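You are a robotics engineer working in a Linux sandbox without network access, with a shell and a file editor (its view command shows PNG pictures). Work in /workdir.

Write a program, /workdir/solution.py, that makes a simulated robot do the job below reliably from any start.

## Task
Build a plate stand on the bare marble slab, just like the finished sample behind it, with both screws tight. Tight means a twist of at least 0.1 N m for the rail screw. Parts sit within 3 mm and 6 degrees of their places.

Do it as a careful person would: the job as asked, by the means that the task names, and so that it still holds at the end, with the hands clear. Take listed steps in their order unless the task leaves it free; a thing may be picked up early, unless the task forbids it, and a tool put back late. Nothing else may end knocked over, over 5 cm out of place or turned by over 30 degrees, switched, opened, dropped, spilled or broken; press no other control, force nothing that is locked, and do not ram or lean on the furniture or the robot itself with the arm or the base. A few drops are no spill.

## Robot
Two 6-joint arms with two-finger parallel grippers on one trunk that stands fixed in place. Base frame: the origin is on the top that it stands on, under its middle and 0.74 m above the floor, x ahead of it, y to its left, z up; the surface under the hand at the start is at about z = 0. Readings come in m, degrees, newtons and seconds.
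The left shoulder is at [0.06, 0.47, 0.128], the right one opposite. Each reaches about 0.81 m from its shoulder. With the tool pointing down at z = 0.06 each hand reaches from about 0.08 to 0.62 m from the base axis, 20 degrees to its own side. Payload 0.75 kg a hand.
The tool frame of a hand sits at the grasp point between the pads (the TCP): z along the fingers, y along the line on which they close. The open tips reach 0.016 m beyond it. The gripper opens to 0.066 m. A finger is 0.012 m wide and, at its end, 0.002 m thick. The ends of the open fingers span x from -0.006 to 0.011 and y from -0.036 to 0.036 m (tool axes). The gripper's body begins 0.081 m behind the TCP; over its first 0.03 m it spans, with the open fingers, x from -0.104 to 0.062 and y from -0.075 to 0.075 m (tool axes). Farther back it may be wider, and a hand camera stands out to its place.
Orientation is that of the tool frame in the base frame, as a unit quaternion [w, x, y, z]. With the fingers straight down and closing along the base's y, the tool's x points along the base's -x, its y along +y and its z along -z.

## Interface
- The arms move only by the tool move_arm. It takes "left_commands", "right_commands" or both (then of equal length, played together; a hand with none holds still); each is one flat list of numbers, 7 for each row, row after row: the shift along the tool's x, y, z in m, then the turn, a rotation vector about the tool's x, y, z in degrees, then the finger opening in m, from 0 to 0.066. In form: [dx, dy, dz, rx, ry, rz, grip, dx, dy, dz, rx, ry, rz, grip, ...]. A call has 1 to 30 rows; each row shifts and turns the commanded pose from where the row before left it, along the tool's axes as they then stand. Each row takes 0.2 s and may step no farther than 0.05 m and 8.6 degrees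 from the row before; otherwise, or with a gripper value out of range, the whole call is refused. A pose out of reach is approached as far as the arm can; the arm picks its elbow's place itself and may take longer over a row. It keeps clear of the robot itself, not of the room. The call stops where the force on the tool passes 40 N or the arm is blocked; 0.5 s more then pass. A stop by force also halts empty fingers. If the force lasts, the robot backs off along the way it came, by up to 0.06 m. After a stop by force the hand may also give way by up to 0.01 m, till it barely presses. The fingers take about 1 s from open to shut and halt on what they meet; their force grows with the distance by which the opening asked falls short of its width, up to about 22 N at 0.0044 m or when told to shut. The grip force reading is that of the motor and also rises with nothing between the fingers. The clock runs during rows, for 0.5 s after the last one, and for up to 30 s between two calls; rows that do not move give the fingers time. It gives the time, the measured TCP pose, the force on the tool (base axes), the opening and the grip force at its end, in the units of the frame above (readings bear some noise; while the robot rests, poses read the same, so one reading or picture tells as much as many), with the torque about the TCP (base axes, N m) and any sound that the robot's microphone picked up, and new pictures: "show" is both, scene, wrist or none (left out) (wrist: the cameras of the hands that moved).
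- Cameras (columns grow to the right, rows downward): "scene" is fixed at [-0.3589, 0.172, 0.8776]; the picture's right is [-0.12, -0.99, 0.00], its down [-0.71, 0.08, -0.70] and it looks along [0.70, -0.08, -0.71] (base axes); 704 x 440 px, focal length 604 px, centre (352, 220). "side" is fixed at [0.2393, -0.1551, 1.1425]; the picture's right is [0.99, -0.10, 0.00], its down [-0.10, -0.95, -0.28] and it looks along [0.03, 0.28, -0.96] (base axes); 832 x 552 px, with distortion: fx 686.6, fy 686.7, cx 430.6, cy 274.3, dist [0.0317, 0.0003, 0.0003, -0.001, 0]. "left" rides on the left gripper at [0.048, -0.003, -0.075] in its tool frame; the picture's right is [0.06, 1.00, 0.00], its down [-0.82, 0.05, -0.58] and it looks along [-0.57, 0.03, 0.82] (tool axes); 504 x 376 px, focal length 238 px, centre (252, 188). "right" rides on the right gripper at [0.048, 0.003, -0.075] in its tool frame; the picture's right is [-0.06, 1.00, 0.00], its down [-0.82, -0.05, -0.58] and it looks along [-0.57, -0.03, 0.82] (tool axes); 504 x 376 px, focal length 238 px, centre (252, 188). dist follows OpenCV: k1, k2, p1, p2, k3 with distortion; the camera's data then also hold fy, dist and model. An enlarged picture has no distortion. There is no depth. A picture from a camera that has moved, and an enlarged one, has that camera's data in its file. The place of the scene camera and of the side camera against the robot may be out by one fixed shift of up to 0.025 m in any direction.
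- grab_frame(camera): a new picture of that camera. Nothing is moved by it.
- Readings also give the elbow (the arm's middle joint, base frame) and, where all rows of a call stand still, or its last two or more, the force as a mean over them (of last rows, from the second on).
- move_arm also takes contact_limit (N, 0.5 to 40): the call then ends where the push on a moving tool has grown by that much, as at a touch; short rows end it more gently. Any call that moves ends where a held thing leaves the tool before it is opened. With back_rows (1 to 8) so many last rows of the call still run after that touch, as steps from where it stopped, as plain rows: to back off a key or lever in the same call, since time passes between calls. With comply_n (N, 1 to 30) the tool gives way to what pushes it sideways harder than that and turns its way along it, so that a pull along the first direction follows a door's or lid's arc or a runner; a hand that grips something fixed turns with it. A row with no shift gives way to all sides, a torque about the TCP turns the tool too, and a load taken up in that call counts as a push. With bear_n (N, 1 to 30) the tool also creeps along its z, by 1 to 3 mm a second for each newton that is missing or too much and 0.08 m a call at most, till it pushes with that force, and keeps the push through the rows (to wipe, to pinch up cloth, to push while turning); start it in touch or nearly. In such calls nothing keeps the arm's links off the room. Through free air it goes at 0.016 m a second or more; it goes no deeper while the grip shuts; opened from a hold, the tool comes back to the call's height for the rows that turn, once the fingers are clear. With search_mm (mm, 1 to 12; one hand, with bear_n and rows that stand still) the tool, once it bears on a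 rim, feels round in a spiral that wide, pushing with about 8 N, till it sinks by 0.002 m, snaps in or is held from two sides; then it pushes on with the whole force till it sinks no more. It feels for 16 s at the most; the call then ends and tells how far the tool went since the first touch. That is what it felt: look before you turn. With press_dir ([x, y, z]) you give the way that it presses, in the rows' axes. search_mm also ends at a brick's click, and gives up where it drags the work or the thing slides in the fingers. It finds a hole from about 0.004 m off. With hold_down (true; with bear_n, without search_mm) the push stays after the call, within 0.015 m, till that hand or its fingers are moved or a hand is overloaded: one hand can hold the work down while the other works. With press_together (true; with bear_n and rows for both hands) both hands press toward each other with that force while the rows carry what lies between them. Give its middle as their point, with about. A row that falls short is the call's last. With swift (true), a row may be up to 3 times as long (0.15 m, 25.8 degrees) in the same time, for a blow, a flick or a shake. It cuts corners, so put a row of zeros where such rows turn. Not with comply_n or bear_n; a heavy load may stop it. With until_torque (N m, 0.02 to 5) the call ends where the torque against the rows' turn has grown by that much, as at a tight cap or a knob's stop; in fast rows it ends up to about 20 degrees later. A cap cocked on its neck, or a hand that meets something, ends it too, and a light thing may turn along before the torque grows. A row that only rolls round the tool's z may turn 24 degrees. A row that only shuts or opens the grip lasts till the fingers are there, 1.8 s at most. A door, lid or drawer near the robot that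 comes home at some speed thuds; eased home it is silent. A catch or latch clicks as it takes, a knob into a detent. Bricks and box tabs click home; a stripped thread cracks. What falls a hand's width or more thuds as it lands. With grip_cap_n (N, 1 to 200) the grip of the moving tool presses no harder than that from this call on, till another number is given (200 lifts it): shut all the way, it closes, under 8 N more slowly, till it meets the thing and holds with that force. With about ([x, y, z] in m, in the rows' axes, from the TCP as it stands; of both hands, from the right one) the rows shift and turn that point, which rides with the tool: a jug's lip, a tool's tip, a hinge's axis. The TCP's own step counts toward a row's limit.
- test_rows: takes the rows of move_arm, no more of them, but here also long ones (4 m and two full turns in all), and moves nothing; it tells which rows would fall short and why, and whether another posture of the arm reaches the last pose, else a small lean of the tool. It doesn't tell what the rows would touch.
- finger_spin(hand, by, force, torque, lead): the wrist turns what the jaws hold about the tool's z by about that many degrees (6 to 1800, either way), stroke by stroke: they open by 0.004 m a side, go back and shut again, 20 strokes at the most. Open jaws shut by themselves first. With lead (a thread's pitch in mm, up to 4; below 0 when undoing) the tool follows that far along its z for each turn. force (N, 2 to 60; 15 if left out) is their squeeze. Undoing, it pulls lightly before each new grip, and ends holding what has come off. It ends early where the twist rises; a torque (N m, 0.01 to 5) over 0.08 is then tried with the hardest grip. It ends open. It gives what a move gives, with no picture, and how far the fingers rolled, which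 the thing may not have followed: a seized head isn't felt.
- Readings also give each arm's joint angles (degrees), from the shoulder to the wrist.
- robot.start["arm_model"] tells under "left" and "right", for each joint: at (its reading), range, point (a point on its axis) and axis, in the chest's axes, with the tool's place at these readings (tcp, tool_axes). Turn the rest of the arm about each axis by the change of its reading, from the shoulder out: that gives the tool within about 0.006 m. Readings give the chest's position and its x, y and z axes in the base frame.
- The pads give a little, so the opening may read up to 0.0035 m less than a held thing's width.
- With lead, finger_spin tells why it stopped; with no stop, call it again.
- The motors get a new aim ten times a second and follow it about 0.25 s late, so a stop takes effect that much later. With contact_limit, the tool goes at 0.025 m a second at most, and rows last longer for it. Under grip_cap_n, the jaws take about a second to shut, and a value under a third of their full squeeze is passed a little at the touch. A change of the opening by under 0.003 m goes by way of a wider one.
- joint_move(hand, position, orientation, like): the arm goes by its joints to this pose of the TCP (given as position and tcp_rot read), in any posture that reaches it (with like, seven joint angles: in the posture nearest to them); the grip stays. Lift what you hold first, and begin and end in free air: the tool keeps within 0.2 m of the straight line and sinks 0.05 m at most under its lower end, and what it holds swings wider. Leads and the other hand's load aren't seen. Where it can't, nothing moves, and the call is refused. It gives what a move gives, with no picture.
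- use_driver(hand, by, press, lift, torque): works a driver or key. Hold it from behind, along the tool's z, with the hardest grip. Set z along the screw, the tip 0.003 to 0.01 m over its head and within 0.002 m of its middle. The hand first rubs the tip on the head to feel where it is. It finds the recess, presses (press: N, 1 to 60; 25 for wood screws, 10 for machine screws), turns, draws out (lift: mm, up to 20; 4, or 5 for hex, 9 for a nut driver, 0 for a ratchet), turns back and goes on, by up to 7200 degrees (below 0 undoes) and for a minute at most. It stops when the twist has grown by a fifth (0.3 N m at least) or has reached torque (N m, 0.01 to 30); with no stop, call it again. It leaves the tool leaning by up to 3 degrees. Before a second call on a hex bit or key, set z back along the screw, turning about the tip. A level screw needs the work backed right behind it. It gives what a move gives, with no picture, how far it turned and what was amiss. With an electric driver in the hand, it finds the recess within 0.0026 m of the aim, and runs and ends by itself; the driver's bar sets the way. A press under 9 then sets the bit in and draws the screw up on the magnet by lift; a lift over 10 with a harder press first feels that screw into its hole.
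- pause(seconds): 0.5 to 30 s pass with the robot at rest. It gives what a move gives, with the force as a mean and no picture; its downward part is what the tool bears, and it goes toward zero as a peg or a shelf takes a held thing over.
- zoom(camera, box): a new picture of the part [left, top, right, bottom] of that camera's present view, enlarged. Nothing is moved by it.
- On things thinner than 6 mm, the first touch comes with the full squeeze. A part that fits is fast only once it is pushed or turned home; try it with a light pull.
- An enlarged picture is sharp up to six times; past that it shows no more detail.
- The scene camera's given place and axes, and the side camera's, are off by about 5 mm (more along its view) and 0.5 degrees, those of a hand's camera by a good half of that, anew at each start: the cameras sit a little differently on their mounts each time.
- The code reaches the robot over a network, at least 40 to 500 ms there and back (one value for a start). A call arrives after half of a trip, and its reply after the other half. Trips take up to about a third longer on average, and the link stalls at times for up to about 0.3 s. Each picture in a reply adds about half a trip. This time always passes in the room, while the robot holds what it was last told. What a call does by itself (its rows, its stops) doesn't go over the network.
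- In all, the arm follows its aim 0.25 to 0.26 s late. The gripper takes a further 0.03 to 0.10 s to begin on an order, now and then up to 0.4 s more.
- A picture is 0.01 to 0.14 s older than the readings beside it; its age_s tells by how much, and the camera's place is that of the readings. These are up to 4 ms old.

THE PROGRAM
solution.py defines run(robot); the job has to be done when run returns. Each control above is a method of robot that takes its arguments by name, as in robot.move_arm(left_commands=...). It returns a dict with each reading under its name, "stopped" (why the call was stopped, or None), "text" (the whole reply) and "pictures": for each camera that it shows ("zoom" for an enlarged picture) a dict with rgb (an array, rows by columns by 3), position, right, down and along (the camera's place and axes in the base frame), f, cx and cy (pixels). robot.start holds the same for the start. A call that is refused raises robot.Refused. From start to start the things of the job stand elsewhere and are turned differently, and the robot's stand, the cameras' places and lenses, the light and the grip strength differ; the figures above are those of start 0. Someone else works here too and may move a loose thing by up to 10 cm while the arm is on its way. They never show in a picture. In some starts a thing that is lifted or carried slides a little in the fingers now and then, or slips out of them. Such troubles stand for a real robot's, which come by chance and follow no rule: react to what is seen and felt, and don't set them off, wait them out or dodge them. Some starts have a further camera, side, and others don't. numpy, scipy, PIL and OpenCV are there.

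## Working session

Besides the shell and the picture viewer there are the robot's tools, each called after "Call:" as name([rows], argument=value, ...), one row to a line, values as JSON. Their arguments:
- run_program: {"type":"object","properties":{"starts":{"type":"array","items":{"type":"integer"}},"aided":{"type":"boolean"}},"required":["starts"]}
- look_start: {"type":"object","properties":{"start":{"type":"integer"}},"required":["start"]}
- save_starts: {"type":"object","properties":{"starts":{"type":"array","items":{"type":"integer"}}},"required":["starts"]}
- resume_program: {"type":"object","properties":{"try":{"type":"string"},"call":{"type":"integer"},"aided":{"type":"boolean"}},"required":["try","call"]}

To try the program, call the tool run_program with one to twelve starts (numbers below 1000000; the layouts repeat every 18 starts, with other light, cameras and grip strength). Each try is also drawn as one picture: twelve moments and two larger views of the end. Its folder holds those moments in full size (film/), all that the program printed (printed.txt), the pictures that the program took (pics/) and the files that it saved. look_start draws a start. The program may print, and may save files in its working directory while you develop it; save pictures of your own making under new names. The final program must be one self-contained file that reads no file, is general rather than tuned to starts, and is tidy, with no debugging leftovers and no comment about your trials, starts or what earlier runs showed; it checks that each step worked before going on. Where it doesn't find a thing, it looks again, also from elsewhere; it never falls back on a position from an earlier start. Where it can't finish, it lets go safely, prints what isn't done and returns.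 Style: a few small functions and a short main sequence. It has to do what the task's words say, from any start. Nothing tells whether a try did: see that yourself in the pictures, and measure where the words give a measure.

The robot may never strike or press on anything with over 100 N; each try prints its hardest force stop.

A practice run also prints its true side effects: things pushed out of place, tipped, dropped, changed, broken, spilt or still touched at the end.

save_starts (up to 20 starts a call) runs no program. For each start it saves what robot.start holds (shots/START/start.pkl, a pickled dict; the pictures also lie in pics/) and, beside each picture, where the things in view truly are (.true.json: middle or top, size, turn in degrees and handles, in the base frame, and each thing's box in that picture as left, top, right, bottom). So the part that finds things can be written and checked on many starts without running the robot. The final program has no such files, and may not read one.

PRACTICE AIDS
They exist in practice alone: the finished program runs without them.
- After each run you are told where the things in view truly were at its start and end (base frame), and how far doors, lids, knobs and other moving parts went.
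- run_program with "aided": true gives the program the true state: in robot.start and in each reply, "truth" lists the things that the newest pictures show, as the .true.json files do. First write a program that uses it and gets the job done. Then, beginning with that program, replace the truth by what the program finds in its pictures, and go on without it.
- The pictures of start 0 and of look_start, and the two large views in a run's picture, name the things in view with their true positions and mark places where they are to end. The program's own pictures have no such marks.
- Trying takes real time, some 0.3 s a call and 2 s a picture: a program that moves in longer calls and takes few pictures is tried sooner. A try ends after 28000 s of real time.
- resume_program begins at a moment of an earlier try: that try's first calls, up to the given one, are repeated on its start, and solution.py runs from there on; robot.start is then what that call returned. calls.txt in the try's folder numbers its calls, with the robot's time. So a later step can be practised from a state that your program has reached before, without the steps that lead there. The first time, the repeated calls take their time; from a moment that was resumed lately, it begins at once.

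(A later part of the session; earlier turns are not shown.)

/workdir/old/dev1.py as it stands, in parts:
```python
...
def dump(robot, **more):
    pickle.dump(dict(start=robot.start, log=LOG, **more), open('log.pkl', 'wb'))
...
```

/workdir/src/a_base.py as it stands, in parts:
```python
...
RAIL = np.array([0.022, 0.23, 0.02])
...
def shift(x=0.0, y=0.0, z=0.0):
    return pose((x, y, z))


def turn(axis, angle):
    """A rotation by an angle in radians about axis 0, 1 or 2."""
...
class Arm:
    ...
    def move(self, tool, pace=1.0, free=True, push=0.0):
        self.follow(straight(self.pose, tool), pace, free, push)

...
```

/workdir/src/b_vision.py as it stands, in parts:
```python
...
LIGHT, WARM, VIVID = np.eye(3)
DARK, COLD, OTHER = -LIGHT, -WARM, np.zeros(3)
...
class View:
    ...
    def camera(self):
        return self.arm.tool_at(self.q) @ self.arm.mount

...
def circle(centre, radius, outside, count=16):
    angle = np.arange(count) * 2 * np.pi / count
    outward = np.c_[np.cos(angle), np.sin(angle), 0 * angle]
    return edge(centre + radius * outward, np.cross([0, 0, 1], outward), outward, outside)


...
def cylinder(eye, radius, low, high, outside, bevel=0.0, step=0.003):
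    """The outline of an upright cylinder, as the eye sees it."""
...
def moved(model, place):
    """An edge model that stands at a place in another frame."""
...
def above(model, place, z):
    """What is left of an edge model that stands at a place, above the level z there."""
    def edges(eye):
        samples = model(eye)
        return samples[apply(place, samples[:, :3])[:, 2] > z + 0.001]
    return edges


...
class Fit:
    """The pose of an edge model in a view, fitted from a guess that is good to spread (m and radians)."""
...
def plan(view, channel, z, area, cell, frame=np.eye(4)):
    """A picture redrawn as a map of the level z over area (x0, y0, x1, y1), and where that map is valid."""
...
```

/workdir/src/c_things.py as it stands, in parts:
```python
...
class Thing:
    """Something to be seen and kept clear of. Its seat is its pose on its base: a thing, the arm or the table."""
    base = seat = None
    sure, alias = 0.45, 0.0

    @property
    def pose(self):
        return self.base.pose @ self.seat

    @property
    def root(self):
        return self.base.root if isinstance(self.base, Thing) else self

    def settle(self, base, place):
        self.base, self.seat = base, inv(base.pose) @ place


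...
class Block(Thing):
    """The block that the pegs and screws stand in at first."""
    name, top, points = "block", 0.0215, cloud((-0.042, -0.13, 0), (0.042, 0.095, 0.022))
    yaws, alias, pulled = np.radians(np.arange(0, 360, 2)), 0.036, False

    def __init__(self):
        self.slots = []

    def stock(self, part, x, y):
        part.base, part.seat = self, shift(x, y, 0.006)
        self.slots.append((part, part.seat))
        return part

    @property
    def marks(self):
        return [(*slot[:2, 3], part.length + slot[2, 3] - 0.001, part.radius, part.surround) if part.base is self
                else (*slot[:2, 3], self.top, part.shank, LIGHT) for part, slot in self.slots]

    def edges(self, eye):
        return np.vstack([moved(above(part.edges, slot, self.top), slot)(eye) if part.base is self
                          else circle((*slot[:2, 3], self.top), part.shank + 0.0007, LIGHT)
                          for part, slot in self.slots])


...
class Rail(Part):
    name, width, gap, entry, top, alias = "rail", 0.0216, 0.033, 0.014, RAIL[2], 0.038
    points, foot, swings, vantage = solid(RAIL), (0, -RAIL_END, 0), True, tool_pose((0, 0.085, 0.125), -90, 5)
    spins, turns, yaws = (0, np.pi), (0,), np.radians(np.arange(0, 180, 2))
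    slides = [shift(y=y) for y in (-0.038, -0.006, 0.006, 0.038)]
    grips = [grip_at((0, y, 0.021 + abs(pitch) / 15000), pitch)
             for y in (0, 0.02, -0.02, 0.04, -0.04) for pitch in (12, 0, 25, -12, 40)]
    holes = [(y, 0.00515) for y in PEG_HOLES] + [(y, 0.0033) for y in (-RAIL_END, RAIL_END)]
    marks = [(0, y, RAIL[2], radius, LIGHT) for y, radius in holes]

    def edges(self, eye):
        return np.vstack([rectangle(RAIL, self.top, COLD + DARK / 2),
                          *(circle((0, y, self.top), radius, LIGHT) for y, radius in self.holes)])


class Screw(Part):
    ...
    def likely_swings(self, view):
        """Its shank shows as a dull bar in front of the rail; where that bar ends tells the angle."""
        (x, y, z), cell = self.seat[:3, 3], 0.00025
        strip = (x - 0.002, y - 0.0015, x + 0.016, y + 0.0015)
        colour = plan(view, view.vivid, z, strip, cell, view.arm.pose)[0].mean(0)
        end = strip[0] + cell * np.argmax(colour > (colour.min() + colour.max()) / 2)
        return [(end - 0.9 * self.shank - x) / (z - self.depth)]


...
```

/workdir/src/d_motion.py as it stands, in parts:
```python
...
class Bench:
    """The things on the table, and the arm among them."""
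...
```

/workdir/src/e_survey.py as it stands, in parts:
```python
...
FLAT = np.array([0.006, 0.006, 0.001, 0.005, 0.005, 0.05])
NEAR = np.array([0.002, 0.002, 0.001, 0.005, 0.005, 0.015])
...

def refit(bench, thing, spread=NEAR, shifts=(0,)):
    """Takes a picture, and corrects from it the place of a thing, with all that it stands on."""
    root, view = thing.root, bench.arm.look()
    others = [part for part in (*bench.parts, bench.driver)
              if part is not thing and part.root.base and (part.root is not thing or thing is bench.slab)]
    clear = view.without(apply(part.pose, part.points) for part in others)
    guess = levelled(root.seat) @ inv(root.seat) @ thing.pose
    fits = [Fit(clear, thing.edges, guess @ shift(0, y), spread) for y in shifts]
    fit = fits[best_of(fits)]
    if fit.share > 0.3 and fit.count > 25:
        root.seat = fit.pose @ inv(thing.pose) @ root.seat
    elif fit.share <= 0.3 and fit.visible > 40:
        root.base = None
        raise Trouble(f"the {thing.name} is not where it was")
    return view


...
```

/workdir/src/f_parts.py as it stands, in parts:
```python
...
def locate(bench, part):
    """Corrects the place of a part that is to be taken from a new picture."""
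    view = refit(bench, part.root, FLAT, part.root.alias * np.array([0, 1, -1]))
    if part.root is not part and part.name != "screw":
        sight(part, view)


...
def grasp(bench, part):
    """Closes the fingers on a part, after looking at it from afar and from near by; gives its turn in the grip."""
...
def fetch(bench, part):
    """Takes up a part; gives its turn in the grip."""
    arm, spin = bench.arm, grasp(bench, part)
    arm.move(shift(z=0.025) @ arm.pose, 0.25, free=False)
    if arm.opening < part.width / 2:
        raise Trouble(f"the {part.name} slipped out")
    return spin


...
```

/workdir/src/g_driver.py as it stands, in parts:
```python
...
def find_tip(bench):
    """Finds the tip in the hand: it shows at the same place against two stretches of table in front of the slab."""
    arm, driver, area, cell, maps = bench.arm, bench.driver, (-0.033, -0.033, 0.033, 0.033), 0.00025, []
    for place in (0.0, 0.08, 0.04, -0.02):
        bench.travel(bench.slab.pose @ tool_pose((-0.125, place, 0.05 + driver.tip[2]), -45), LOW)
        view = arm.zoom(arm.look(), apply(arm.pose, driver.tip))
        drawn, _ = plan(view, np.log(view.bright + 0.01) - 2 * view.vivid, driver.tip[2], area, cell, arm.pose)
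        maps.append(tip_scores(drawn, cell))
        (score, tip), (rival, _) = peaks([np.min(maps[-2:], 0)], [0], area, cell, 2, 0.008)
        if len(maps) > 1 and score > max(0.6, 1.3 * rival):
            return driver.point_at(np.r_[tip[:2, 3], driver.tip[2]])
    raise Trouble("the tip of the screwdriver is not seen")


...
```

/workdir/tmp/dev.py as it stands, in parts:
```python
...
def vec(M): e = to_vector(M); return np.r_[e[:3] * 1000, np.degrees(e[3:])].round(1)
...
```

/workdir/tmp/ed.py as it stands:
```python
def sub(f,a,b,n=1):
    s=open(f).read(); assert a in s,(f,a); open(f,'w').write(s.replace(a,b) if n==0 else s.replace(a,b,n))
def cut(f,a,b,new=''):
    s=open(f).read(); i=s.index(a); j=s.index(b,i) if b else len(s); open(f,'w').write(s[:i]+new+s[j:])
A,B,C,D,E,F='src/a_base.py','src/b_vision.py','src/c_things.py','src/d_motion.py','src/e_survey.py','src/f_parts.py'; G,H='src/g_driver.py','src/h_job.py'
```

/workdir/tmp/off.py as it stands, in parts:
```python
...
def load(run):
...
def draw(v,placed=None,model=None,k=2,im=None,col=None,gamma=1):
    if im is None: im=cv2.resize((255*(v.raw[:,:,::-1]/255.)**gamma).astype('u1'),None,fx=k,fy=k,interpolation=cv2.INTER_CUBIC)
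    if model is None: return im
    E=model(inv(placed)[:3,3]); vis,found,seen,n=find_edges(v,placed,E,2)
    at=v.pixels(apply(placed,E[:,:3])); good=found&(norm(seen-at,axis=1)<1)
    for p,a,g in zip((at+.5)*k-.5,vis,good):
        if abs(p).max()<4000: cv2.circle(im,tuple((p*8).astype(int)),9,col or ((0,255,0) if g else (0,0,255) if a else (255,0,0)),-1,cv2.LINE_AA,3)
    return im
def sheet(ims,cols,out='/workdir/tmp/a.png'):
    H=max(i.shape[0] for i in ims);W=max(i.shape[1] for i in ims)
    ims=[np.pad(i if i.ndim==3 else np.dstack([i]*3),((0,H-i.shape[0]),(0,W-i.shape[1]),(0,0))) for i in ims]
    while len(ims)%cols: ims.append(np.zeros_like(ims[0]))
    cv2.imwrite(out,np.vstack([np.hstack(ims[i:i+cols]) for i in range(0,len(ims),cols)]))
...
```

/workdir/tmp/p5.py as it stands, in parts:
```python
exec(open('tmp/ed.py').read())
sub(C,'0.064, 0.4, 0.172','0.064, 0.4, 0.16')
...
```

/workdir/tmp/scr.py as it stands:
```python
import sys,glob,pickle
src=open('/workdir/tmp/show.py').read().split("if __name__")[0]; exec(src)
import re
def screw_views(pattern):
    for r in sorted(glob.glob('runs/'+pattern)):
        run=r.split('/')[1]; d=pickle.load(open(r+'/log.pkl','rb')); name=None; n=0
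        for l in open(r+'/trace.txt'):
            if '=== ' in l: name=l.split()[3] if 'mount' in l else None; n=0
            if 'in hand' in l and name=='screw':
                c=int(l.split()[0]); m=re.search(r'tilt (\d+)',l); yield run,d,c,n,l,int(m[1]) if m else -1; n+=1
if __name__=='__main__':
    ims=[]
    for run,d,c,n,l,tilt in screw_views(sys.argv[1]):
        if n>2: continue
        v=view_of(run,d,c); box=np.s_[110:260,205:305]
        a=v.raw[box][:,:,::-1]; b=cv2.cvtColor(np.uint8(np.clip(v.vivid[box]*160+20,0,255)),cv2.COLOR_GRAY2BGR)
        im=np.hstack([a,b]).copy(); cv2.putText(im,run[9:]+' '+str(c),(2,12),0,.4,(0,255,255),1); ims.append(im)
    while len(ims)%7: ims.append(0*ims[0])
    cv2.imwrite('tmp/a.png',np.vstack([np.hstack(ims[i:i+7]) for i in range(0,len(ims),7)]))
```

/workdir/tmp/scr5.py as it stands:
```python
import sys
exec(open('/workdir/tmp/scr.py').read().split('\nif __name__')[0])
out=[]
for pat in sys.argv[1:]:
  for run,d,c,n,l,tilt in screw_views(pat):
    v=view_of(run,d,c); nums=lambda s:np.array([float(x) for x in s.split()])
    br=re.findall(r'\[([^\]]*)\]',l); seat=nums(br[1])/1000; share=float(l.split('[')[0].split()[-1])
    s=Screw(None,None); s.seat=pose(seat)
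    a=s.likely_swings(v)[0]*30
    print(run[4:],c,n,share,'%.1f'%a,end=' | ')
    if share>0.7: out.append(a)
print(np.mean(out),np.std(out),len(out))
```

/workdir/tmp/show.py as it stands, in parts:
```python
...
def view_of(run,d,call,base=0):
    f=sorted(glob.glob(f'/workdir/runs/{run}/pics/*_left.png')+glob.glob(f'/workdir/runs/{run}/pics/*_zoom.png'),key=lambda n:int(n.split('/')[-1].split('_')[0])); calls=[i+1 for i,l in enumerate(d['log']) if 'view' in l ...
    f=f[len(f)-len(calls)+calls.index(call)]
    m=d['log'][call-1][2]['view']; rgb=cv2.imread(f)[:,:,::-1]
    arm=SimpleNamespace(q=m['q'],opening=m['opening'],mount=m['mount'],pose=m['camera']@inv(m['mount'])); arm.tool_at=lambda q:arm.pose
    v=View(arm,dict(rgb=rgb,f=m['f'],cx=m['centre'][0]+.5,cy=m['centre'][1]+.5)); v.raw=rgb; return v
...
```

```bash
cd /workdir; python3 tmp/show.py 056_start49 3 1.05 580:refit 604:refit 611:refit 056_start21/248 255 261; python3 tmp/scr5.py '056*'; grep -h "tip scores" runs/05[0-6]*/trace.txt runs/048*/trace.txt | python3 -c "
import sys,re,numpy as np
a=np.array([[float(x) for x in re.findall(r\"'(.*?)'\",l)] for l in sys.stdin]); print(len(a)); b=a[a[:,0]-a[:,1]<0.45]; print(b[np.argsort(b[:,0])].tolist())"
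```

```text
start21 151 0 0.64 0.1 | start21 248 0 0.27 4.2 | start21 255 0 0.22 4.0 | start21 261 0 0.68 0.6 | start31 140 0 0.79 -0.2 | start31 237 0 0.65 0.1 | start36 193 0 0.73 0.1 | start36 290 0 0.8 0.1 | start37 148 0 0.83 -0.2 | start37 160 0 0.79 -0.2 | start37 256 0 0.52 0.1 | start40 152 0 0.66 0.1 | start40 249 0 0.7 0.1 | start44 139 0 0.91 -0.5 | start44 236 0 0.75 -0.2 | start45 153 0 0.63 0.1 | start45 248 0 0.32 -0.2 | start45 253 1 0.76 0.6 | start46 171 0 0.82 0.1 | start46 272 0 0.38 0.1 | start46 277 1 0.57 0.8 | start49 122 0 0.66 0.1 | start49 221 0 0.72 0.0 | start51 157 0 0.84 0.1 | start51 252 0 0.86 0.1 | start52 172 0 0.52 -0.2 | start52 267 0 0.61 -0.2 | start53 162 0 0.77 0.1 | start53 257 0 0.78 0.1 | -0.023440578368422293 0.2269499863689403 14
317
[[0.38, 0.16], [0.39, 0.16], [0.41, 0.17], [0.41, 0.12], [0.42, 0.25], [0.45, 0.32], [0.45, 0.26], [0.46, 0.16], [0.46, 0.16], [0.47, 0.2], [0.47, 0.17], [0.47, 0.17], [0.5, 0.21], [0.5, 0.19], [0.5, 0.18], [0.5, 0.17], [0.51, 0.14], [0.53, 0.16], [0.54, 0.17], [0.55, 0.25], [0.56, 0.19], [0.56, 0.18], [0.57, 0.16], [0.57, 0.17], [0.58, 0.27], [0.58, 0.25], [0.59, 0.15], [0.59, 0.19], [0.66, 0.24], [0.66, 0.27], [0.67, 0.32], [0.69, 0.43], [0.69, 0.43], [0.72, 0.34], [0.73, 0.36], [0.74, 0.3], [0.74, 0.47], [0.74, 0.41], [0.74, 0.37], [0.76, 0.37], [0.76, 0.37], [0.77, 0.33], [0.77, 0.33], [0.8, 0.36], [0.81, 0.43], [0.81, 0.44], [0.82, 0.39], [0.82, 0.47], [0.82, 0.43], [0.82, 0.42], [0.84, 0.5], [0.84, 0.39], [0.84, 0.5], [0.85, 0.4], [0.86, 0.46], [0.87, 0.5], [0.89, 0.5], [0.89, 0.45]]
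```

View /workdir/tmp/a.png

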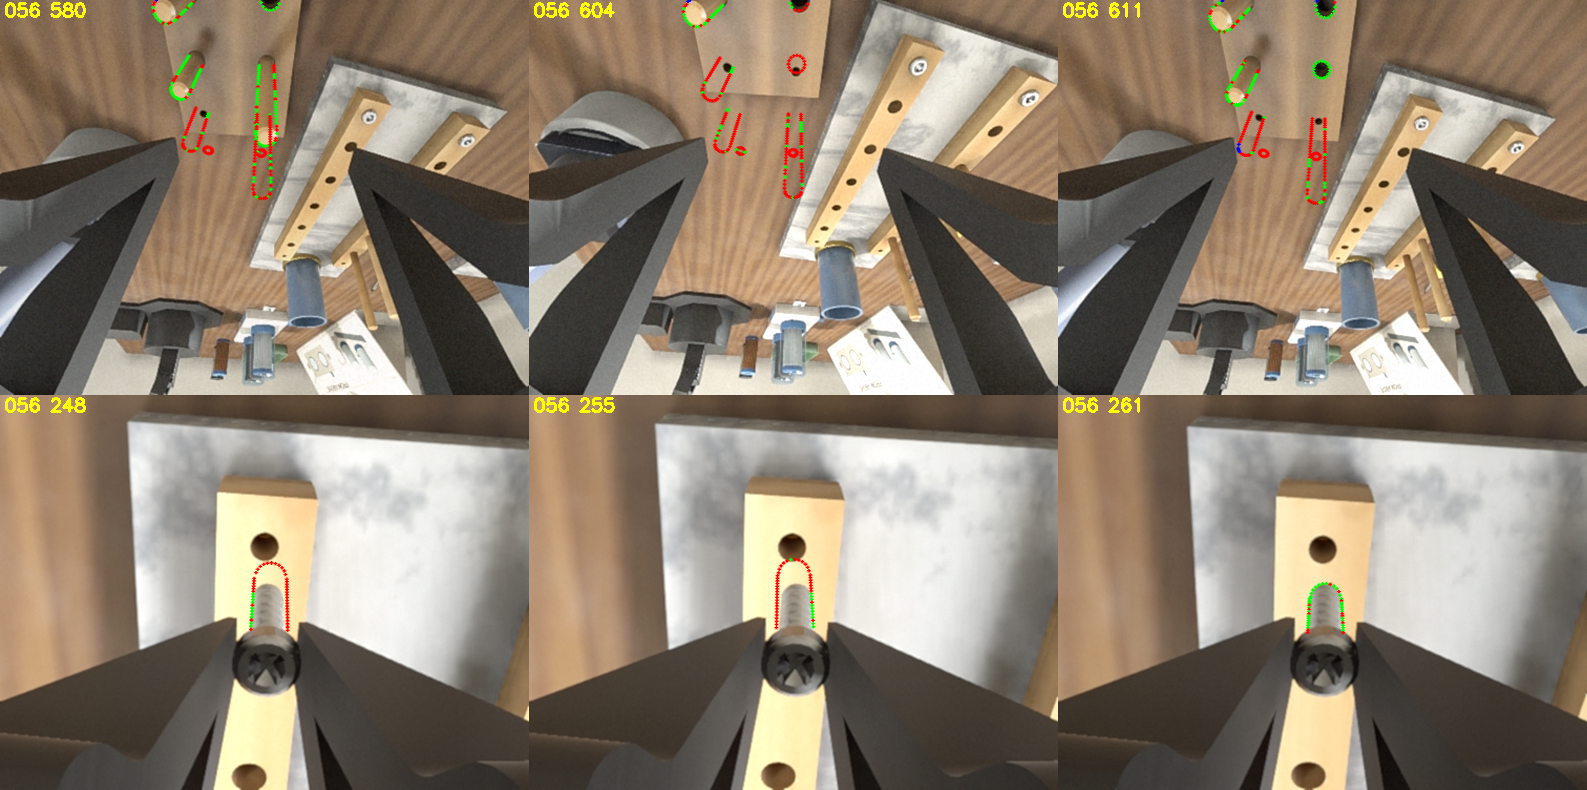

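```bash
cd /workdir; grep -E "refit block|=== mount|survey|sight peg.*z\[ *6" runs/056_start49/trace.txt | cut -c1-170 | head -40; echo; grep -h "refit block" runs/056*/trace.txt runs/053*/trace.txt | awk '{print $4,$6}' | sort | awk '{b=int($2*10); c[$1" "b]++} END{for(k in c)print k,c[k]}' | sort; grep -E "refit block #[12]" runs/05[3-6]*/trace.txt | cut -c1-150
```

```text
34 survey beaker [417.  187.5   0. ] rail [365.3 376.8 152.7] rail [237.4 297.5  14.3] block [ 93.6 209.9  10.1]
34 === mount beaker 0
54 === mount rail 1
82 === mount rail 2
109 === mount screw 3
113    refit block #0 285 0.65 [ 0.8 -0.1  1.   0.2 -0.1 -0.1]
207 === mount screw 4
212    refit block #0 86 0.49 [-2.4  1.1  0.1  0.1 -0.   1.6]
307 survey screwdriver [374.3 -64.5  23.2]
459 survey screwdriver [379.3 -62.7  18.5]
459 === mount peg 5
462    refit block #2 275 0.48 [ 1.8  2.1  0.6  0.  -0.3 -1.3]
462    sight peg 39 0.57 [23.9 72.   6.1 -0.   0.3  0. ] true [114. 252.] z[  6. 111.] tilt 0 yaw 100.0
523 === mount peg 6
526    refit block #0 283 0.55 [-0.8 -0.2  0.5  0.1 -0.1 -0.1]
526    sight peg 61 0.88 [24.2 36.   6.2 -0.1 -0.2 -0. ] true [119. 216.] z[  6. 111.] tilt 0 yaw 100.0
549 === mount peg 7
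552    refit block #0 200 0.50 [-0.3  0.9  0.6  0.1 -0.   0. ]
552    sight peg 52 0.75 [24.2  0.   6.2 -0.  -0.2 -0. ] true [125. 182.] z[  6. 111.] tilt 0 yaw 100.0
577 === mount peg 8
580    refit block #0 133 0.46 [ 0.2  0.3  0.3  0.  -0.1 -0.2]
580    sight peg 45 0.65 [ 24.4 -36.    6.2  -0.1  -0.3   0. ] true [132. 147.] z[  6. 111.] tilt 0 yaw 100.0
601 === mount peg 9
604    refit block #1 56 0.46 [-1.   0.6  0.6 -0.1  0.   0.7]
608 === mount peg 9
611    refit block #0 98 0.53 [ 0.6  0.   0.1  0.  -0.1 -0.3]
615 === mount peg 9
618    refit block #0 90 0.48 [-0.2 -0.1  0.2 -0.  -0.1  0.1]
622 === mount peg 9
625    refit block #0 99 0.54 [ 0.1 -0.1 -0.2 -0.  -0.1  0. ]
629 === mount peg 9
632    refit block #0 94 0.52 [-0.   0.3  0.3  0.  -0.1 -0. ]
636 === mount peg 9
639    refit block #0 101 0.57 [-0.3 -0.2  0.2  0.  -0.  -0.1]

#0 3 1
#0 4 4
#0 5 27
#0 6 72
#0 7 98
#0 8 70
#0 9 7
#1 4 1
#2 4 1
runs/056_start49/trace.txt:462    refit block #2 275 0.48 [ 1.8  2.1  0.6  0.  -0.3 -1.3]
runs/056_start49/trace.txt:604    refit block #1 56 0.46 [-1.   0.6  0.6 -0.1  0.   0.7]
```

```bash
cd /workdir; cat > tmp/blk.py <<'E'
import sys
exec(open('/workdir/tmp/scr.py').read().split('\nif __name__')[0])
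ims=[]
for a in sys.argv[1:]:
    run,c=a.split('/'); c=int(c); d=pickle.load(open(f'runs/{run}/log.pkl','rb')); v=view_of(run,d,c)
    for f in [f for f in d['fits'] if f['call']==c and 'refit' in f['where']]:
        print(a,f['count'],f['share'])
        ims.append(draw(v,f['placed'],lambda e:f['edges'],k=1.2,gamma=.85))
sheet(ims,3)
E
python3 tmp/blk.py 056_start49/212 056_start49/462 056_start49/526
```

```text
056_start49/212 86 0.48863636363636365
056_start49/212 3 0.05660377358490566
056_start49/212 112 0.417910447761194
056_start49/462 255 0.4427083333333333
056_start49/462 166 0.3132075471698113
056_start49/462 275 0.47660311958405543
056_start49/526 283 0.5505836575875487
056_start49/526 265 0.572354211663067
056_start49/526 247 0.4634146341463415
```

View /workdir/tmp/a.png

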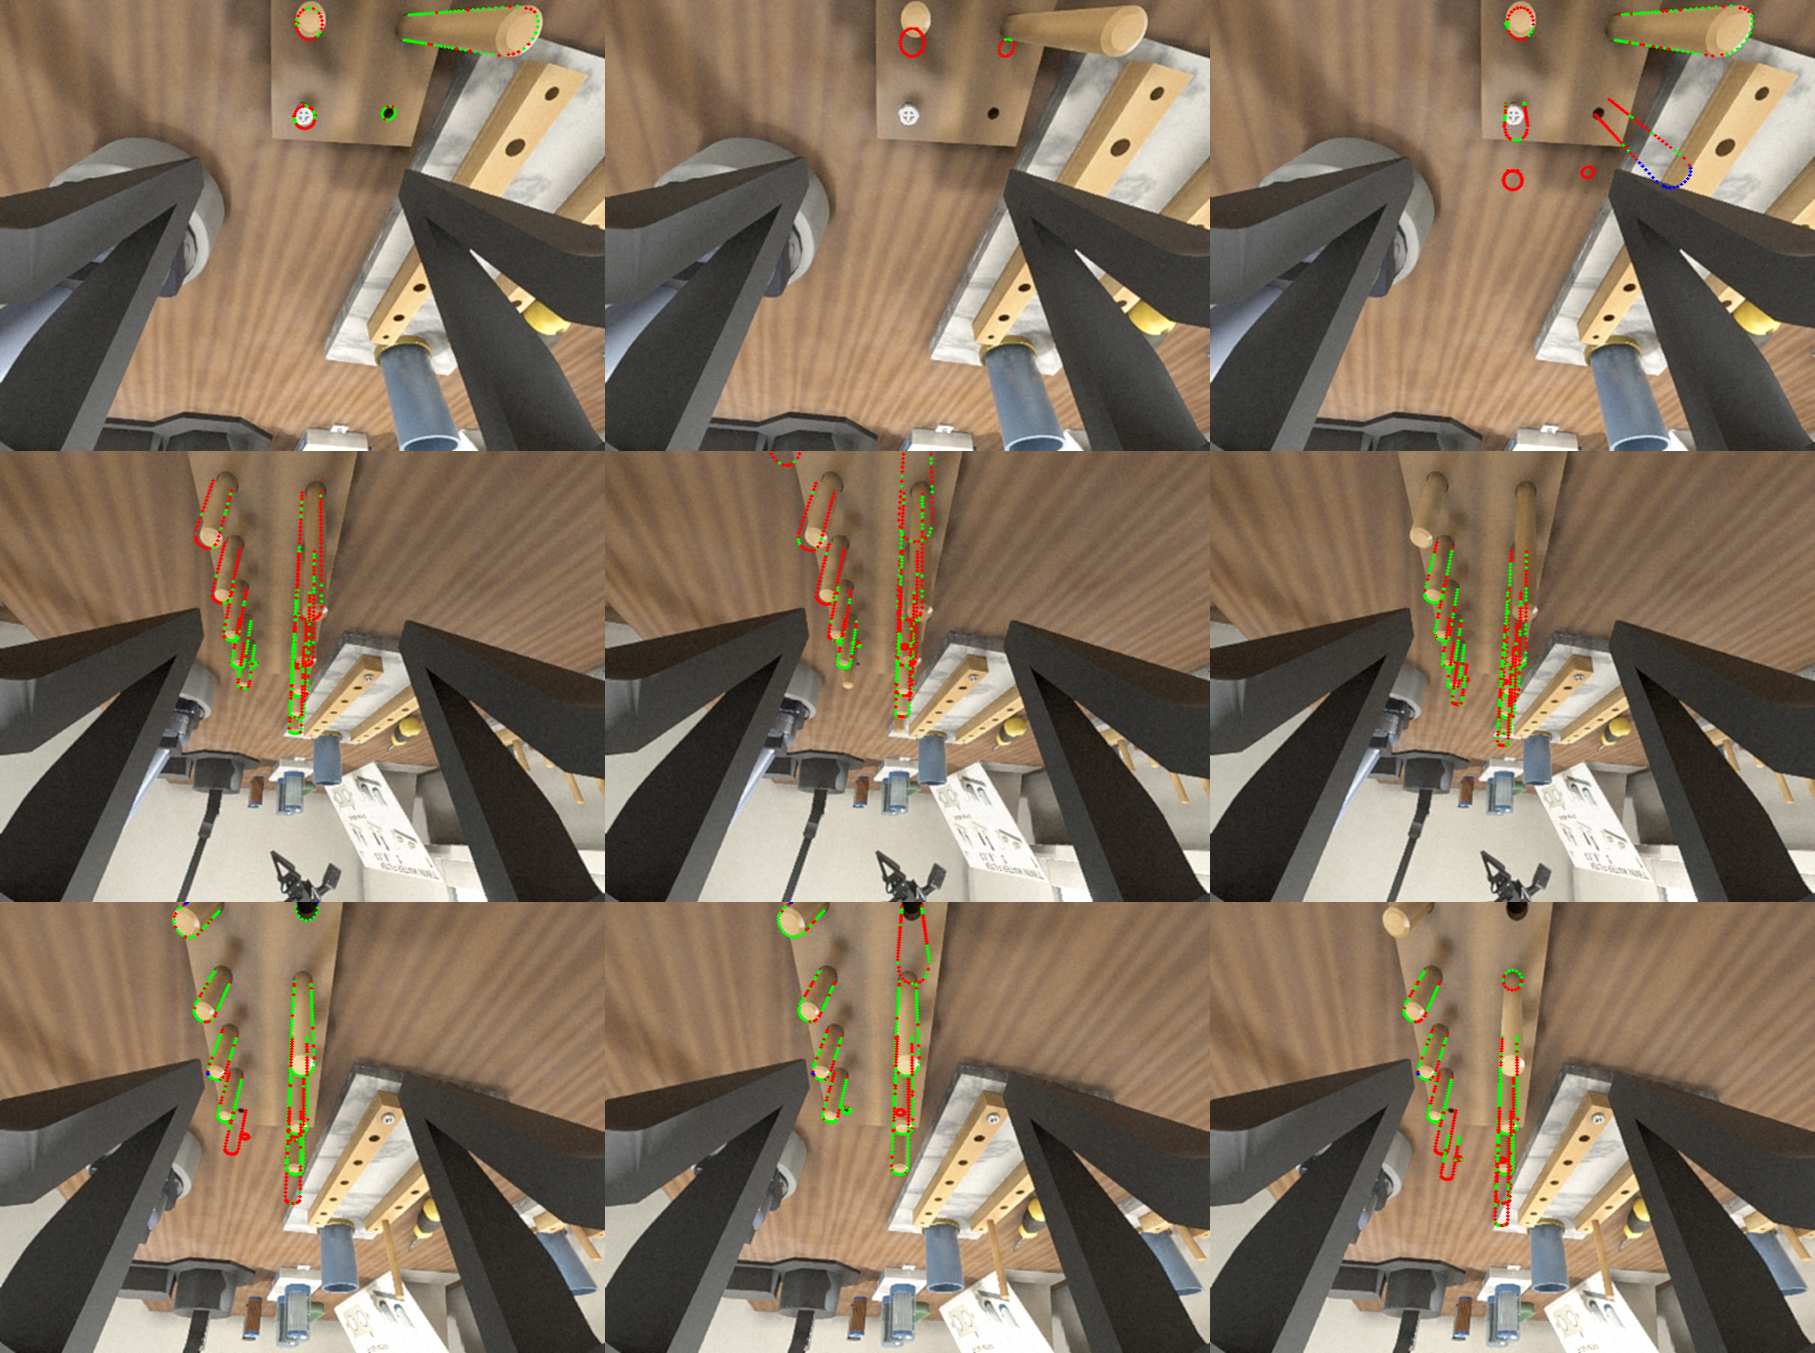

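```bash
cd /workdir; cat > tmp/blk2.py <<'E'
import sys,time
exec(open('/workdir/tmp/scr.py').read().split('\nif __name__')[0])
def block_views(pattern):
    for r in sorted(glob.glob('runs/'+pattern)):
        run=r.split('/')[1]; d=pickle.load(open(r+'/log.pkl','rb')); idx=None
        for l in open(r+'/trace.txt'):
            if '=== mount' in l: idx=int(l.split()[-1])
            if 'refit block' in l:
                c=int(l.split()[0])
                if run=='056_start49' and c>462: continue
                F=[f for f in d['fits'] if f['call']==c and 'refit' in f['where']][0]
                v=view_of(run,d,c); v.clear=np.unpackbits(F['clear'])[:v.clear.size].reshape(v.clear.shape)
                b=Bench(None)
                for p in b.parts[3:idx]: p.base=None
                yield run,c,v,b,idx,F
def hid(edges,eye,b):
    for part,slot in b.slots:
        if part.base is b:
            e=edges.copy(); e[:,:3]-=slot[:3,3]
            rays=e[:,None,:3]+np.linspace(0.01,0.8,40)[:,None]*(eye-slot[:3,3]-e[:,None,:3])
            inside=(rays[...,2]<part.length-0.002)&(rays[...,0]**2+rays[...,1]**2<(part.shank-0.001)**2)
            edges=edges[~inside.any(1)]
    return edges
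def model(b,outside,occl,low=None,outline=False):
    def edges(eye):
        L=[]
        for part,slot in b.slots:
            if part.base is not b: L.append(circle((*slot[:2,3],b.top),part.shank+0.0007,LIGHT))
            elif part.name=='screw': L.append(moved(above(part.edges,slot,b.top),slot)(eye))
            else: L.append(moved(above(lambda e:cylinder(e,0.005,0,part.length,outside,0.002),slot,b.top if low is None else part.length-low),slot)(eye))
        e=np.vstack(L)
        return hid(e,eye,b) if occl else e
    return edges
if __name__=='__main__':
    rng=np.random.default_rng(0)
    V={'old':(OTHER,0),'occl':(OTHER,1),'dark':(DARK,1),'darktop':(DARK,1,0.03),'othertop':(OTHER,1,0.03)}
    R={k:[] for k in V}
    for n,(run,c,v,b,idx,F) in enumerate(block_views(sys.argv[1])):
        g=v.camera@F['guess']; a=rng.uniform(0,6.28); far=shift(*rng.uniform(0.02,0.1)*np.array([np.cos(a),np.sin(a)]))@turn(2,rng.normal(0,.1))
        for k,args in V.items():
            m=model(b.block,*args); f=[Fit(v,m,g@s,FLAT) for s in (np.eye(4),far,shift(y=0.036),shift(y=-0.036))]
            R[k].append([idx,c,*[x.share if x.visible>40 else np.nan for x in f],f[0].count,*vec(inv(F['placed'])@f[0].placed)[[0,1,5]]])
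    pickle.dump(R,open('tmp/blk2_%s.pkl'%sys.argv[2],'wb'))
    for k in V:
        a=np.array(R[k]); print(k,len(a),'true',np.nanpercentile(a[:,2],[0,2,10,50]).round(2),'far',np.nanpercentile(a[:,3],[50,90,98,100]).round(2),'alias',np.nanpercentile(a[:,4:6],[50,90,100]).round(2),'n',np.percentile(a[:,6],[0,10,50]),'diff',np.percentile(abs(a[:,7:]),95,axis=0))
E
(time python3 tmp/blk2.py '053*' a) 2>&1 | grep -v '^$' > tmp/o1 & (time python3 tmp/blk2.py '056*' b) 2>&1 | grep -v '^$' > tmp/o2; wait; cat tmp/o1 tmp/o2
```

```text
old 135 true [0.48 0.52 0.61 0.75] far [0.13 0.22 0.29 0.37] alias [0.52 0.65 0.85] n [ 88. 122. 197.] diff [0. 0. 0.]
occl 135 true [0.52 0.59 0.66 0.78] far [0.13 0.22 0.3  0.37] alias [0.55 0.67 0.85] n [ 88. 122. 197.] diff [0.06 0.06 0.03]
dark 135 true [0.41 0.42 0.51 0.69] far [0.07 0.13 0.26 0.63] alias [0.48 0.62 0.88] n [ 70.  109.4 177. ] diff [0.16 0.24 0.16]
darktop 135 true [0.46 0.51 0.56 0.71] far [0.07 0.12 0.18 0.4 ] alias [0.48 0.63 0.86] n [ 64.   83.4 146. ] diff [0.21 0.22 0.16]
othertop 135 true [0.49 0.59 0.67 0.79] far [0.13 0.22 0.29 0.32] alias [0.55 0.67 0.82] n [ 62.   89.4 156. ] diff [0.18 0.18 0.1 ]
real	1m32.921s
user	1m31.642s
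sys	0m0.337s
old 137 true [0.36 0.5  0.6  0.73] far [0.14 0.24 0.3  0.39] alias [0.52 0.62 0.79] n [ 84.  120.2 205. ] diff [0. 0. 0.]
occl 137 true [0.43 0.54 0.68 0.77] far [0.14 0.24 0.32 0.43] alias [0.55 0.65 0.79] n [ 84.  120.2 202. ] diff [0.05 0.04 0.04]
dark 137 true [0.33 0.43 0.52 0.68] far [0.07 0.15 0.22 0.36] alias [0.47 0.59 0.76] n [ 78. 111. 175.] diff [0.19 0.31 0.2 ]
darktop 137 true [0.38 0.46 0.56 0.7 ] far [0.07 0.15 0.2  0.24] alias [0.48 0.61 0.71] n [ 68.   88.6 146. ] diff [0.35 0.31 0.18]
othertop 137 true [0.42 0.59 0.68 0.78] far [0.13 0.24 0.31 0.37] alias [0.55 0.66 0.8 ] n [ 71.   95.4 162. ] diff [0.23 0.21 0.15]
real	1m35.568s
user	1m33.770s
sys	0m0.320s
```

```bash
cd /workdir; for t in slab rail beaker screwdriver; do echo -n "$t: "; grep -h "refit $t " runs/056*/trace.txt runs/053*/trace.txt | awk '{print $6}' | sort -n | head -12 | tr '\n' ' '; echo; done
cat > tmp/scr6.py <<'E'
import sys
exec(open('/workdir/tmp/scr.py').read().split('\nif __name__')[0])
ims=[]
for a in sys.argv[1:]:
    run,c=a.split('/'); c=int(c); d=pickle.load(open(f'runs/{run}/log.pkl','rb')); v=view_of(run,d,c)
    f=[f for f in d['fits'] if f['call']==c and 'inspect' in f['where']][0]
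    im=draw(v,f['placed'],lambda e:f['edges'],k=3,gamma=1)[120*3:240*3,215*3:295*3]
    g=lambda ch:cv2.resize(cv2.cvtColor(np.uint8(np.clip(ch,0,255)),cv2.COLOR_GRAY2BGR),None,fx=3,fy=3,interpolation=cv2.INTER_CUBIC)[120*3:240*3,215*3:295*3]
    ims.append(np.hstack([im,g(v.vivid*160+20),g(v.warm*250+20)]))
    p=plan(v,v.vivid,0.0415,(0.0015,-0.0015,0.0195,0.0015),0.00025,v.arm.pose)[0].mean(0); print(a,p[::2].round(2))
sheet(ims,2)
E
python3 tmp/scr6.py 056_start21/248 056_start45/248 056_start46/272 056_start37/256 056_start52/172 056_start46/277; grep -A12 "^248 .*in hand" runs/056_start45/trace.txt | cut -c1-170;  grep -A12 "^272 .*in hand" runs/056_start46/trace.txt | cut -c1-170
```

```text
slab: 0.47 0.50 0.50 0.54 0.57 0.59 0.60 0.60 0.61 0.61 0.64 0.64 
rail: 0.56 0.61 0.61 0.64 0.64 0.65 0.65 0.65 0.65 0.65 0.66 0.66 
beaker: 0.56 0.56 0.57 0.58 0.59 0.60 0.60 0.61 0.61 0.62 0.62 0.63 
screwdriver: 0.35 0.41 0.45 0.45 0.45 0.46 0.47 0.47 0.48 0.50 0.50 0.52 
056_start21/248 [0.37 0.36 0.36 0.38 0.39 0.39 0.47 0.66 0.64 0.64 0.64 0.64 0.64 0.64 0.64 0.64 0.74 1.14 1.35 1.41 1.41 1.32 1.2  1.04 0.92 1.17 1.07 0.71 0.66 0.67 0.67 0.67 0.69 0.7  0.72 0.75]
056_start45/248 [0.39 0.42 0.4  0.38 0.41 0.46 0.45 0.54 0.65 0.72 0.72 0.71 0.72 0.72 0.7  0.86 1.47 1.5  1.46 1.38 1.25 1.07 0.93 0.87 1.01 0.79 0.66 0.71 0.71 0.71 0.71 0.7  0.71 0.71 0.72 0.73]
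056_start46/272 [0.49 0.43 0.44 0.46 0.41 0.41 0.55 0.71 0.77 0.78 0.78 0.79 0.77 0.81 1.37 1.43 1.41 1.36 1.3  1.19 1.04 0.88 0.77 0.95 0.73 0.82 0.83 0.83 0.84 0.84 0.85 0.86 0.89 0.91 0.93 0.96]
056_start37/256 [0.48 0.46 0.44 0.45 0.48 0.56 0.79 1.01 1.02 1.03 1.03 1.02 1.03 1.04 1.07 1.39 1.51 1.51 1.4  1.21 0.87 0.57 0.41 0.54 0.83 1.02 1.   1.01 1.02 1.02 1.03 1.04 1.04 1.04 1.04 1.02]
056_start52/172 [0.32 0.32 0.34 0.43 0.42 0.35 0.39 0.39 0.37 0.35 0.6  1.   1.15 1.17 1.16 1.16 1.17 1.15 1.16 1.11 1.04 0.91 0.74 0.54 0.34 0.31 0.38 0.76 1.09 1.15 1.17 1.16 1.15 1.15 1.16 1.16]
056_start46/277 [0.4  0.39 0.41 0.39 0.37 0.38 0.47 0.7  0.81 0.84 0.84 0.85 0.85 0.84 0.85 0.85 0.87 0.87 0.87 0.87 0.88 0.9  0.9  0.9  0.9  0.9  0.89 0.9  0.91 0.91 0.91 0.95 1.07 1.12 1.15 1.17]
248    in hand True #0 15 0.32 [-0.   3.   0.1  5.7  0.1 -0. ] [ 6.7 -0.  41.4] true [207. 184.] z[65. 97.] tilt 1 yaw 91.0
249      hv [-0. -0. 27.] at [-0.1  0.1 27.4] F [2.9, -5.9, -0.1] op 9.6
250      to [-0. -0. 17.] at [ 1.9 -2.4 21.2] F [-1.0, 0.0, 12.9] op 9.6
250    lower False 21.2
252    refit rail #0 137 0.86 [-0.2  0.1  0.2 -0.  -0.  -0.1]
253    ! zoom 2.51 times; it has an f, cx and cy of its own F None
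253    in hand True #0 34 0.76 [ 0.1 -2.8  0.2 -5.2 -0.4  0. ] [ 3.8  0.1 41.5] true [210. 181.] z[65. 98.] tilt 5 yaw 91.0
254      hv [ 0.  0. 27.] at [ 0.3 -0.5 26.2] F [-1.9, 5.4, -2.4] op 9.6
255      to [ 0.  0. 17.] at [ 0.1 -0.1 16.5] F [0.6, -0.9, 3.0] op 9.6
256      to [ 0.  0. 11.] at [-0.2  0.2 11.3] F [0.8, -1.3, 3.8] op 9.6
257      to [0. 0. 5.] at [-0.1  0.   5.1] F [1.0, -0.6, 3.1] op 9.6
258      to [ 0.  0. -1.] at [-0.2 -0.3 -0.7] F [0.6, -0.8, 9.0] op 9.6
258    lower True -0.7
272    in hand True #0 19 0.38 [-0.4  3.1 -0.   6.3  0.5 -0. ] [ 6.  -0.4 40.3] true [306. 135.] z[64. 97.] tilt 1 yaw 45.0
273      hv [ 0.  0. 27.] at [ 0.3 -0.4 27.8] F [6.4, -7.8, -0.4] op 9.8
274      to [ 0.  0. 17.] at [ 1.3 -1.9 22.2] F [-1.2, 2.1, 13.8] op 9.8
274    lower False 22.2
276    refit rail #0 115 0.86 [ 0.  0. -0.  0. -0. -0.]
277    ! zoom 2.51 times; it has an f, cx and cy of its own F None
277    in hand True #0 26 0.57 [-0.1 -3.2  0.3 -6.   0.4 -0.1] [ 2.8 -0.5 40.4] true [308. 131.] z[66. 99.] tilt 7 yaw 45.0
278      hv [ 0.  0. 27.] at [-0.1 -0.6 24.7] F [-4.8, 6.9, -0.7] op 9.8
279      to [ 0.  0. 17.] at [-0.  -0.  16.2] F [0.5, -1.0, 3.5] op 9.8
280      to [ 0.  0. 11.] at [-0.4  0.5 10.2] F [1.8, -1.2, 3.1] op 9.8
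281      to [0. 0. 5.] at [0.5 0.7 3.8] F [1.1, -1.7, 3.3] op 9.8
282      to [ 0.  0. -1.] at [0.7 0.3 0.2] F [-1.8, 1.6, 11.0] op 9.8
282    lower True 0.2
```

View /workdir/tmp/a.png

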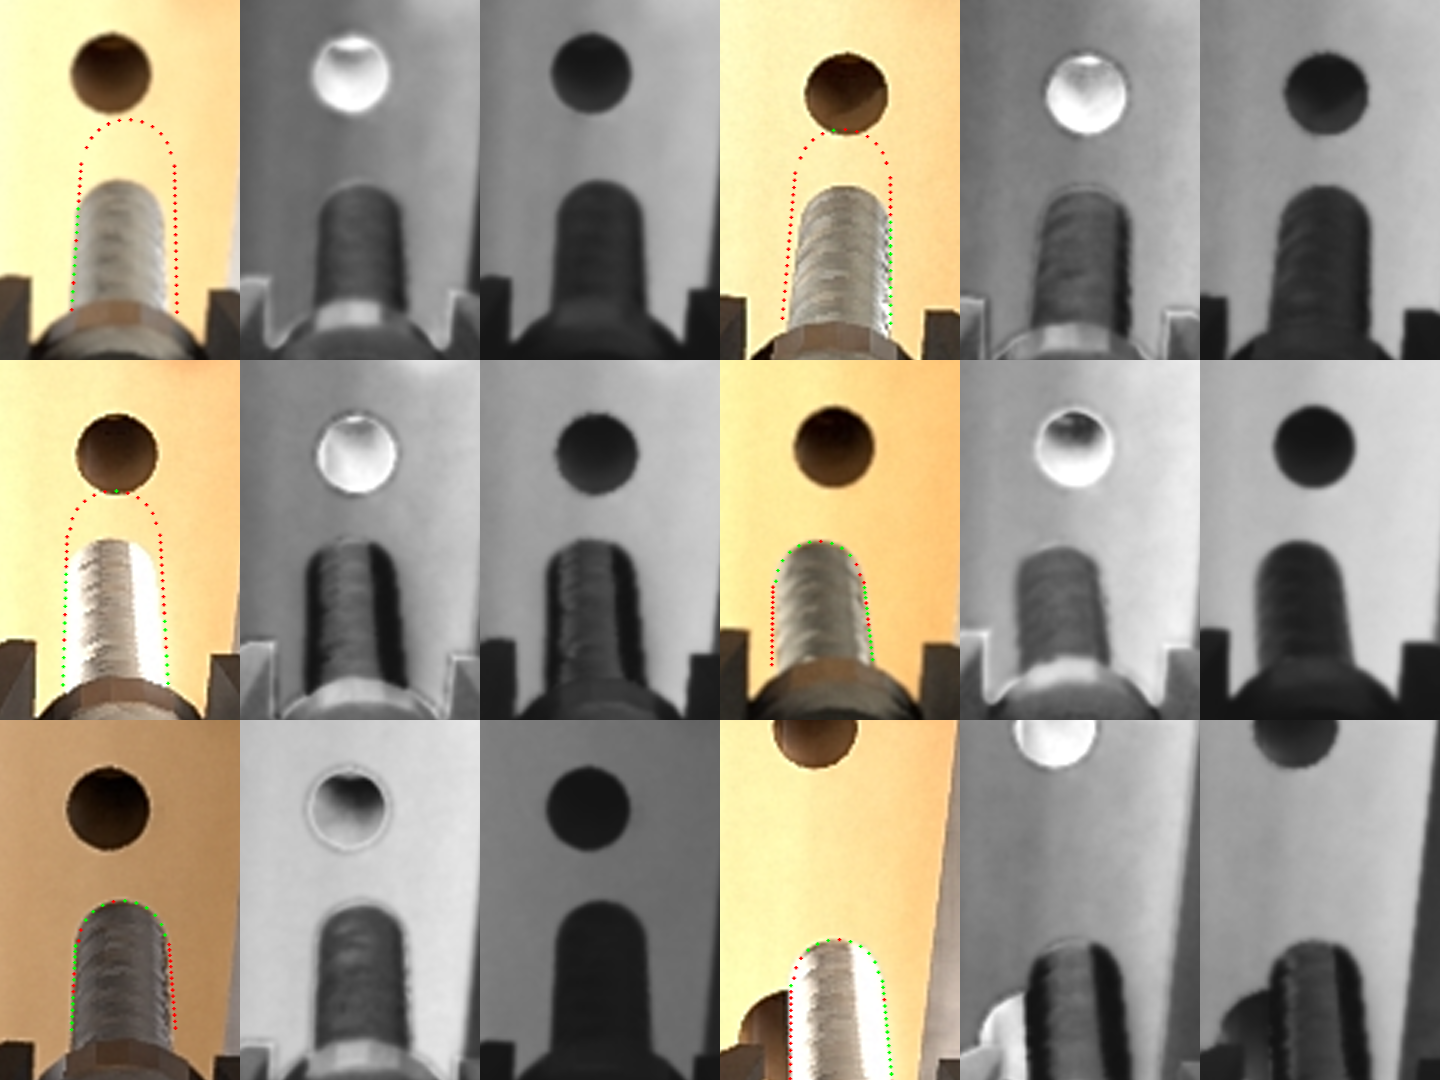

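```bash
cd /workdir; python3 - <<'E'
exec(open('tmp/ed.py').read())
sub(C,'''        """Its shank shows as a dull bar in front of the rail; where that bar ends tells the angle."""''','''        """Its shank shows as a grey bar in front of the rail; where that bar ends tells the angle."""''')
sub(C,'''        colour = plan(view, view.vivid, z, strip, cell, view.arm.pose)[0].mean(0)
        end = strip[0] + cell * np.argmax(colour > (colour.min() + colour.max()) / 2)
''','''        warmth = plan(view, view.warm, z, strip, cell, view.arm.pose)[0].mean(0)
        end = strip[0] + cell * np.argmax(warmth > (warmth.min() + warmth.max()) / 2)
''')
sub(C,'''    sure, alias = 0.45, 0.0
''','''    sure, shifts = 0.45, []
''')
sub(C,'''    yaws, alias, pulled = np.radians(np.arange(0, 360, 2)), 0.036, False
''','''    yaws, shifts, pulled = np.radians(np.arange(0, 360, 2)), [shift(-0.005), shift(0.005)], False
''')
sub(C,'''    name, width, gap, entry, top, alias = "rail", 0.0216, 0.033, 0.014, RAIL[2], 0.038
''','''    name, width, gap, entry, top = "rail", 0.0216, 0.033, 0.014, RAIL[2]
''')
sub(C,'''    slides = [shift(y=y) for y in (-0.038, -0.006, 0.006, 0.038)]
''','''    shifts = slides = [shift(y=y) for y in (-0.038, -0.006, 0.006, 0.038)]
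''')
sub(E,"def refit(bench, thing, spread=NEAR, shifts=(0,)):","def refit(bench, thing, spread=NEAR, shifts=()):")
sub(E,"    fits = [Fit(clear, thing.edges, guess @ shift(0, y), spread) for y in shifts]\n","    fits = [Fit(clear, thing.edges, guess @ step, spread) for step in (np.eye(4), *shifts)]\n")
sub(F,"part.root.alias * np.array([0, 1, -1]))","part.root.shifts)")
sub(F,'''    """Takes up a part; gives its turn in the grip."""
    arm, spin = bench.arm, grasp(bench, part)
    arm.move(''','''    """Takes up a part; gives its turn in the grip. A loose thing that can't be grasped has to be sought anew."""
    arm = bench.arm
    try:
        spin = grasp(bench, part)
    except Trouble:
        if part.root is not bench.slab:
            part.root.base = None
        raise
    arm.move(''')
sub(G,"score > max(0.6, 1.3 * rival)","score > rival + 0.25")
E
sed -i 's/v.vivid/v.warm/' tmp/scr4.py; python3 tmp/scr5.py '056*' '053*' | tr '|' '\n' | awk '{printf "%s/%s %s %s | ", $1,$2,$4,$5}'; grep -n alias src/*.py
```

```text
start21/151 0.64 0.1 | start21/248 0.27 -0.7 | start21/255 0.22 -0.7 | start21/261 0.68 0.1 | start31/140 0.79 0.1 | start31/237 0.65 5.4 | start36/193 0.73 0.1 | start36/290 0.8 0.1 | start37/148 0.83 0.1 | start37/160 0.79 0.1 | start37/256 0.52 0.1 | start40/152 0.66 0.1 | start40/249 0.7 0.1 | start44/139 0.91 -0.2 | start44/236 0.75 0.1 | start45/153 0.63 0.1 | start45/248 0.32 -4.0 | start45/253 0.76 0.1 | start46/171 0.82 0.1 | start46/272 0.38 -3.7 | start46/277 0.57 0.1 | start49/122 0.66 0.1 | start49/221 0.72 0.0 | start51/157 0.84 -0.2 | start51/252 0.86 0.1 | start52/172 0.52 0.0 | start52/267 0.61 0.1 | start53/162 0.77 -0.2 | start53/257 0.78 0.1 | start20/190 0.68 0.1 | start20/286 0.77 0.1 | start21/153 0.62 2.4 | start21/162 0.52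 6.3 | start21/167 0.61 6.1 | start21/174 0.59 7.4 | start21/183 0.62 5.4 | start21/188 0.5 7.2 | start21/193 0.58 8.9 | start21/202 0.6 6.2 | start21/209 0.58 8.0 | start21/218 0.5 2.4 | start21/225 0.37 2.1 | start21/232 0.35 5.3 | start23/117 0.83 -0.2 | start23/213 0.72 0.0 | start23/243 0.89 0.1 | start24/139 0.67 0.1 | start24/235 0.88 0.1 | start26/141 0.84 0.1 | start26/239 0.76 0.1 | start27/206 0.64 0.1 | start27/302 0.79 0.1 | start29/156 0.66 0.1 | start29/254 0.89 0.0 | start30/174 0.91 0.1 | start30/272 0.7 0.0 | start31/187 0.81 0.1 | start31/285 0.76 0.1 | start32/153 0.83 -0.2 | start32/251 0.79 -0.2 | start33/137 0.93 -0.2 | start33/233 0.8 0.1 | start43/149 0.71 0.1 | start43/244 0.73 0.1 | -0.005066963687486647/0.10620082038888765   | 
```

```bash
cd /workdir; sed -i 's/p=plan(v,v.vivid,/p=plan(v,v.warm,/' tmp/scr6.py; python3 tmp/scr6.py 056_start31/237 056_start31/140 053_start27/302 053_start21/162
```

```text
056_start31/237 [0.02 0.01 0.01 0.01 0.01 0.01 0.02 0.01 0.01 0.01 0.02 0.02 0.01 0.02 0.1  0.24 0.19 0.12 0.08 0.05 0.04 0.05 0.08 0.12 0.21 0.38 0.5  0.5  0.5  0.51 0.5  0.5  0.5  0.5  0.49 0.49]
056_start31/140 [0.01 0.01 0.01 0.01 0.01 0.01 0.01 0.01 0.01 0.   0.01 0.07 0.24 0.34 0.35 0.34 0.26 0.12 0.06 0.03 0.02 0.01 0.01 0.01 0.02 0.06 0.14 0.3  0.34 0.34 0.34 0.33 0.33 0.32 0.31 0.31]
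053_start27/302 [0.09 0.1  0.11 0.1  0.11 0.11 0.11 0.12 0.15 0.32 0.56 0.58 0.58 0.59 0.59 0.59 0.54 0.28 0.19 0.14 0.09 0.05 0.02 0.01 0.01 0.01 0.06 0.34 0.57 0.6  0.61 0.62 0.63 0.64 0.65 0.65]
053_start21/162 [0.07 0.07 0.08 0.08 0.08 0.08 0.08 0.08 0.08 0.08 0.07 0.07 0.08 0.05 0.01 0.   0.01 0.07 0.31 0.47 0.47 0.46 0.46 0.46 0.46 0.46 0.47 0.47 0.48 0.47 0.47 0.46 0.29 0.12 0.13 0.14]
```

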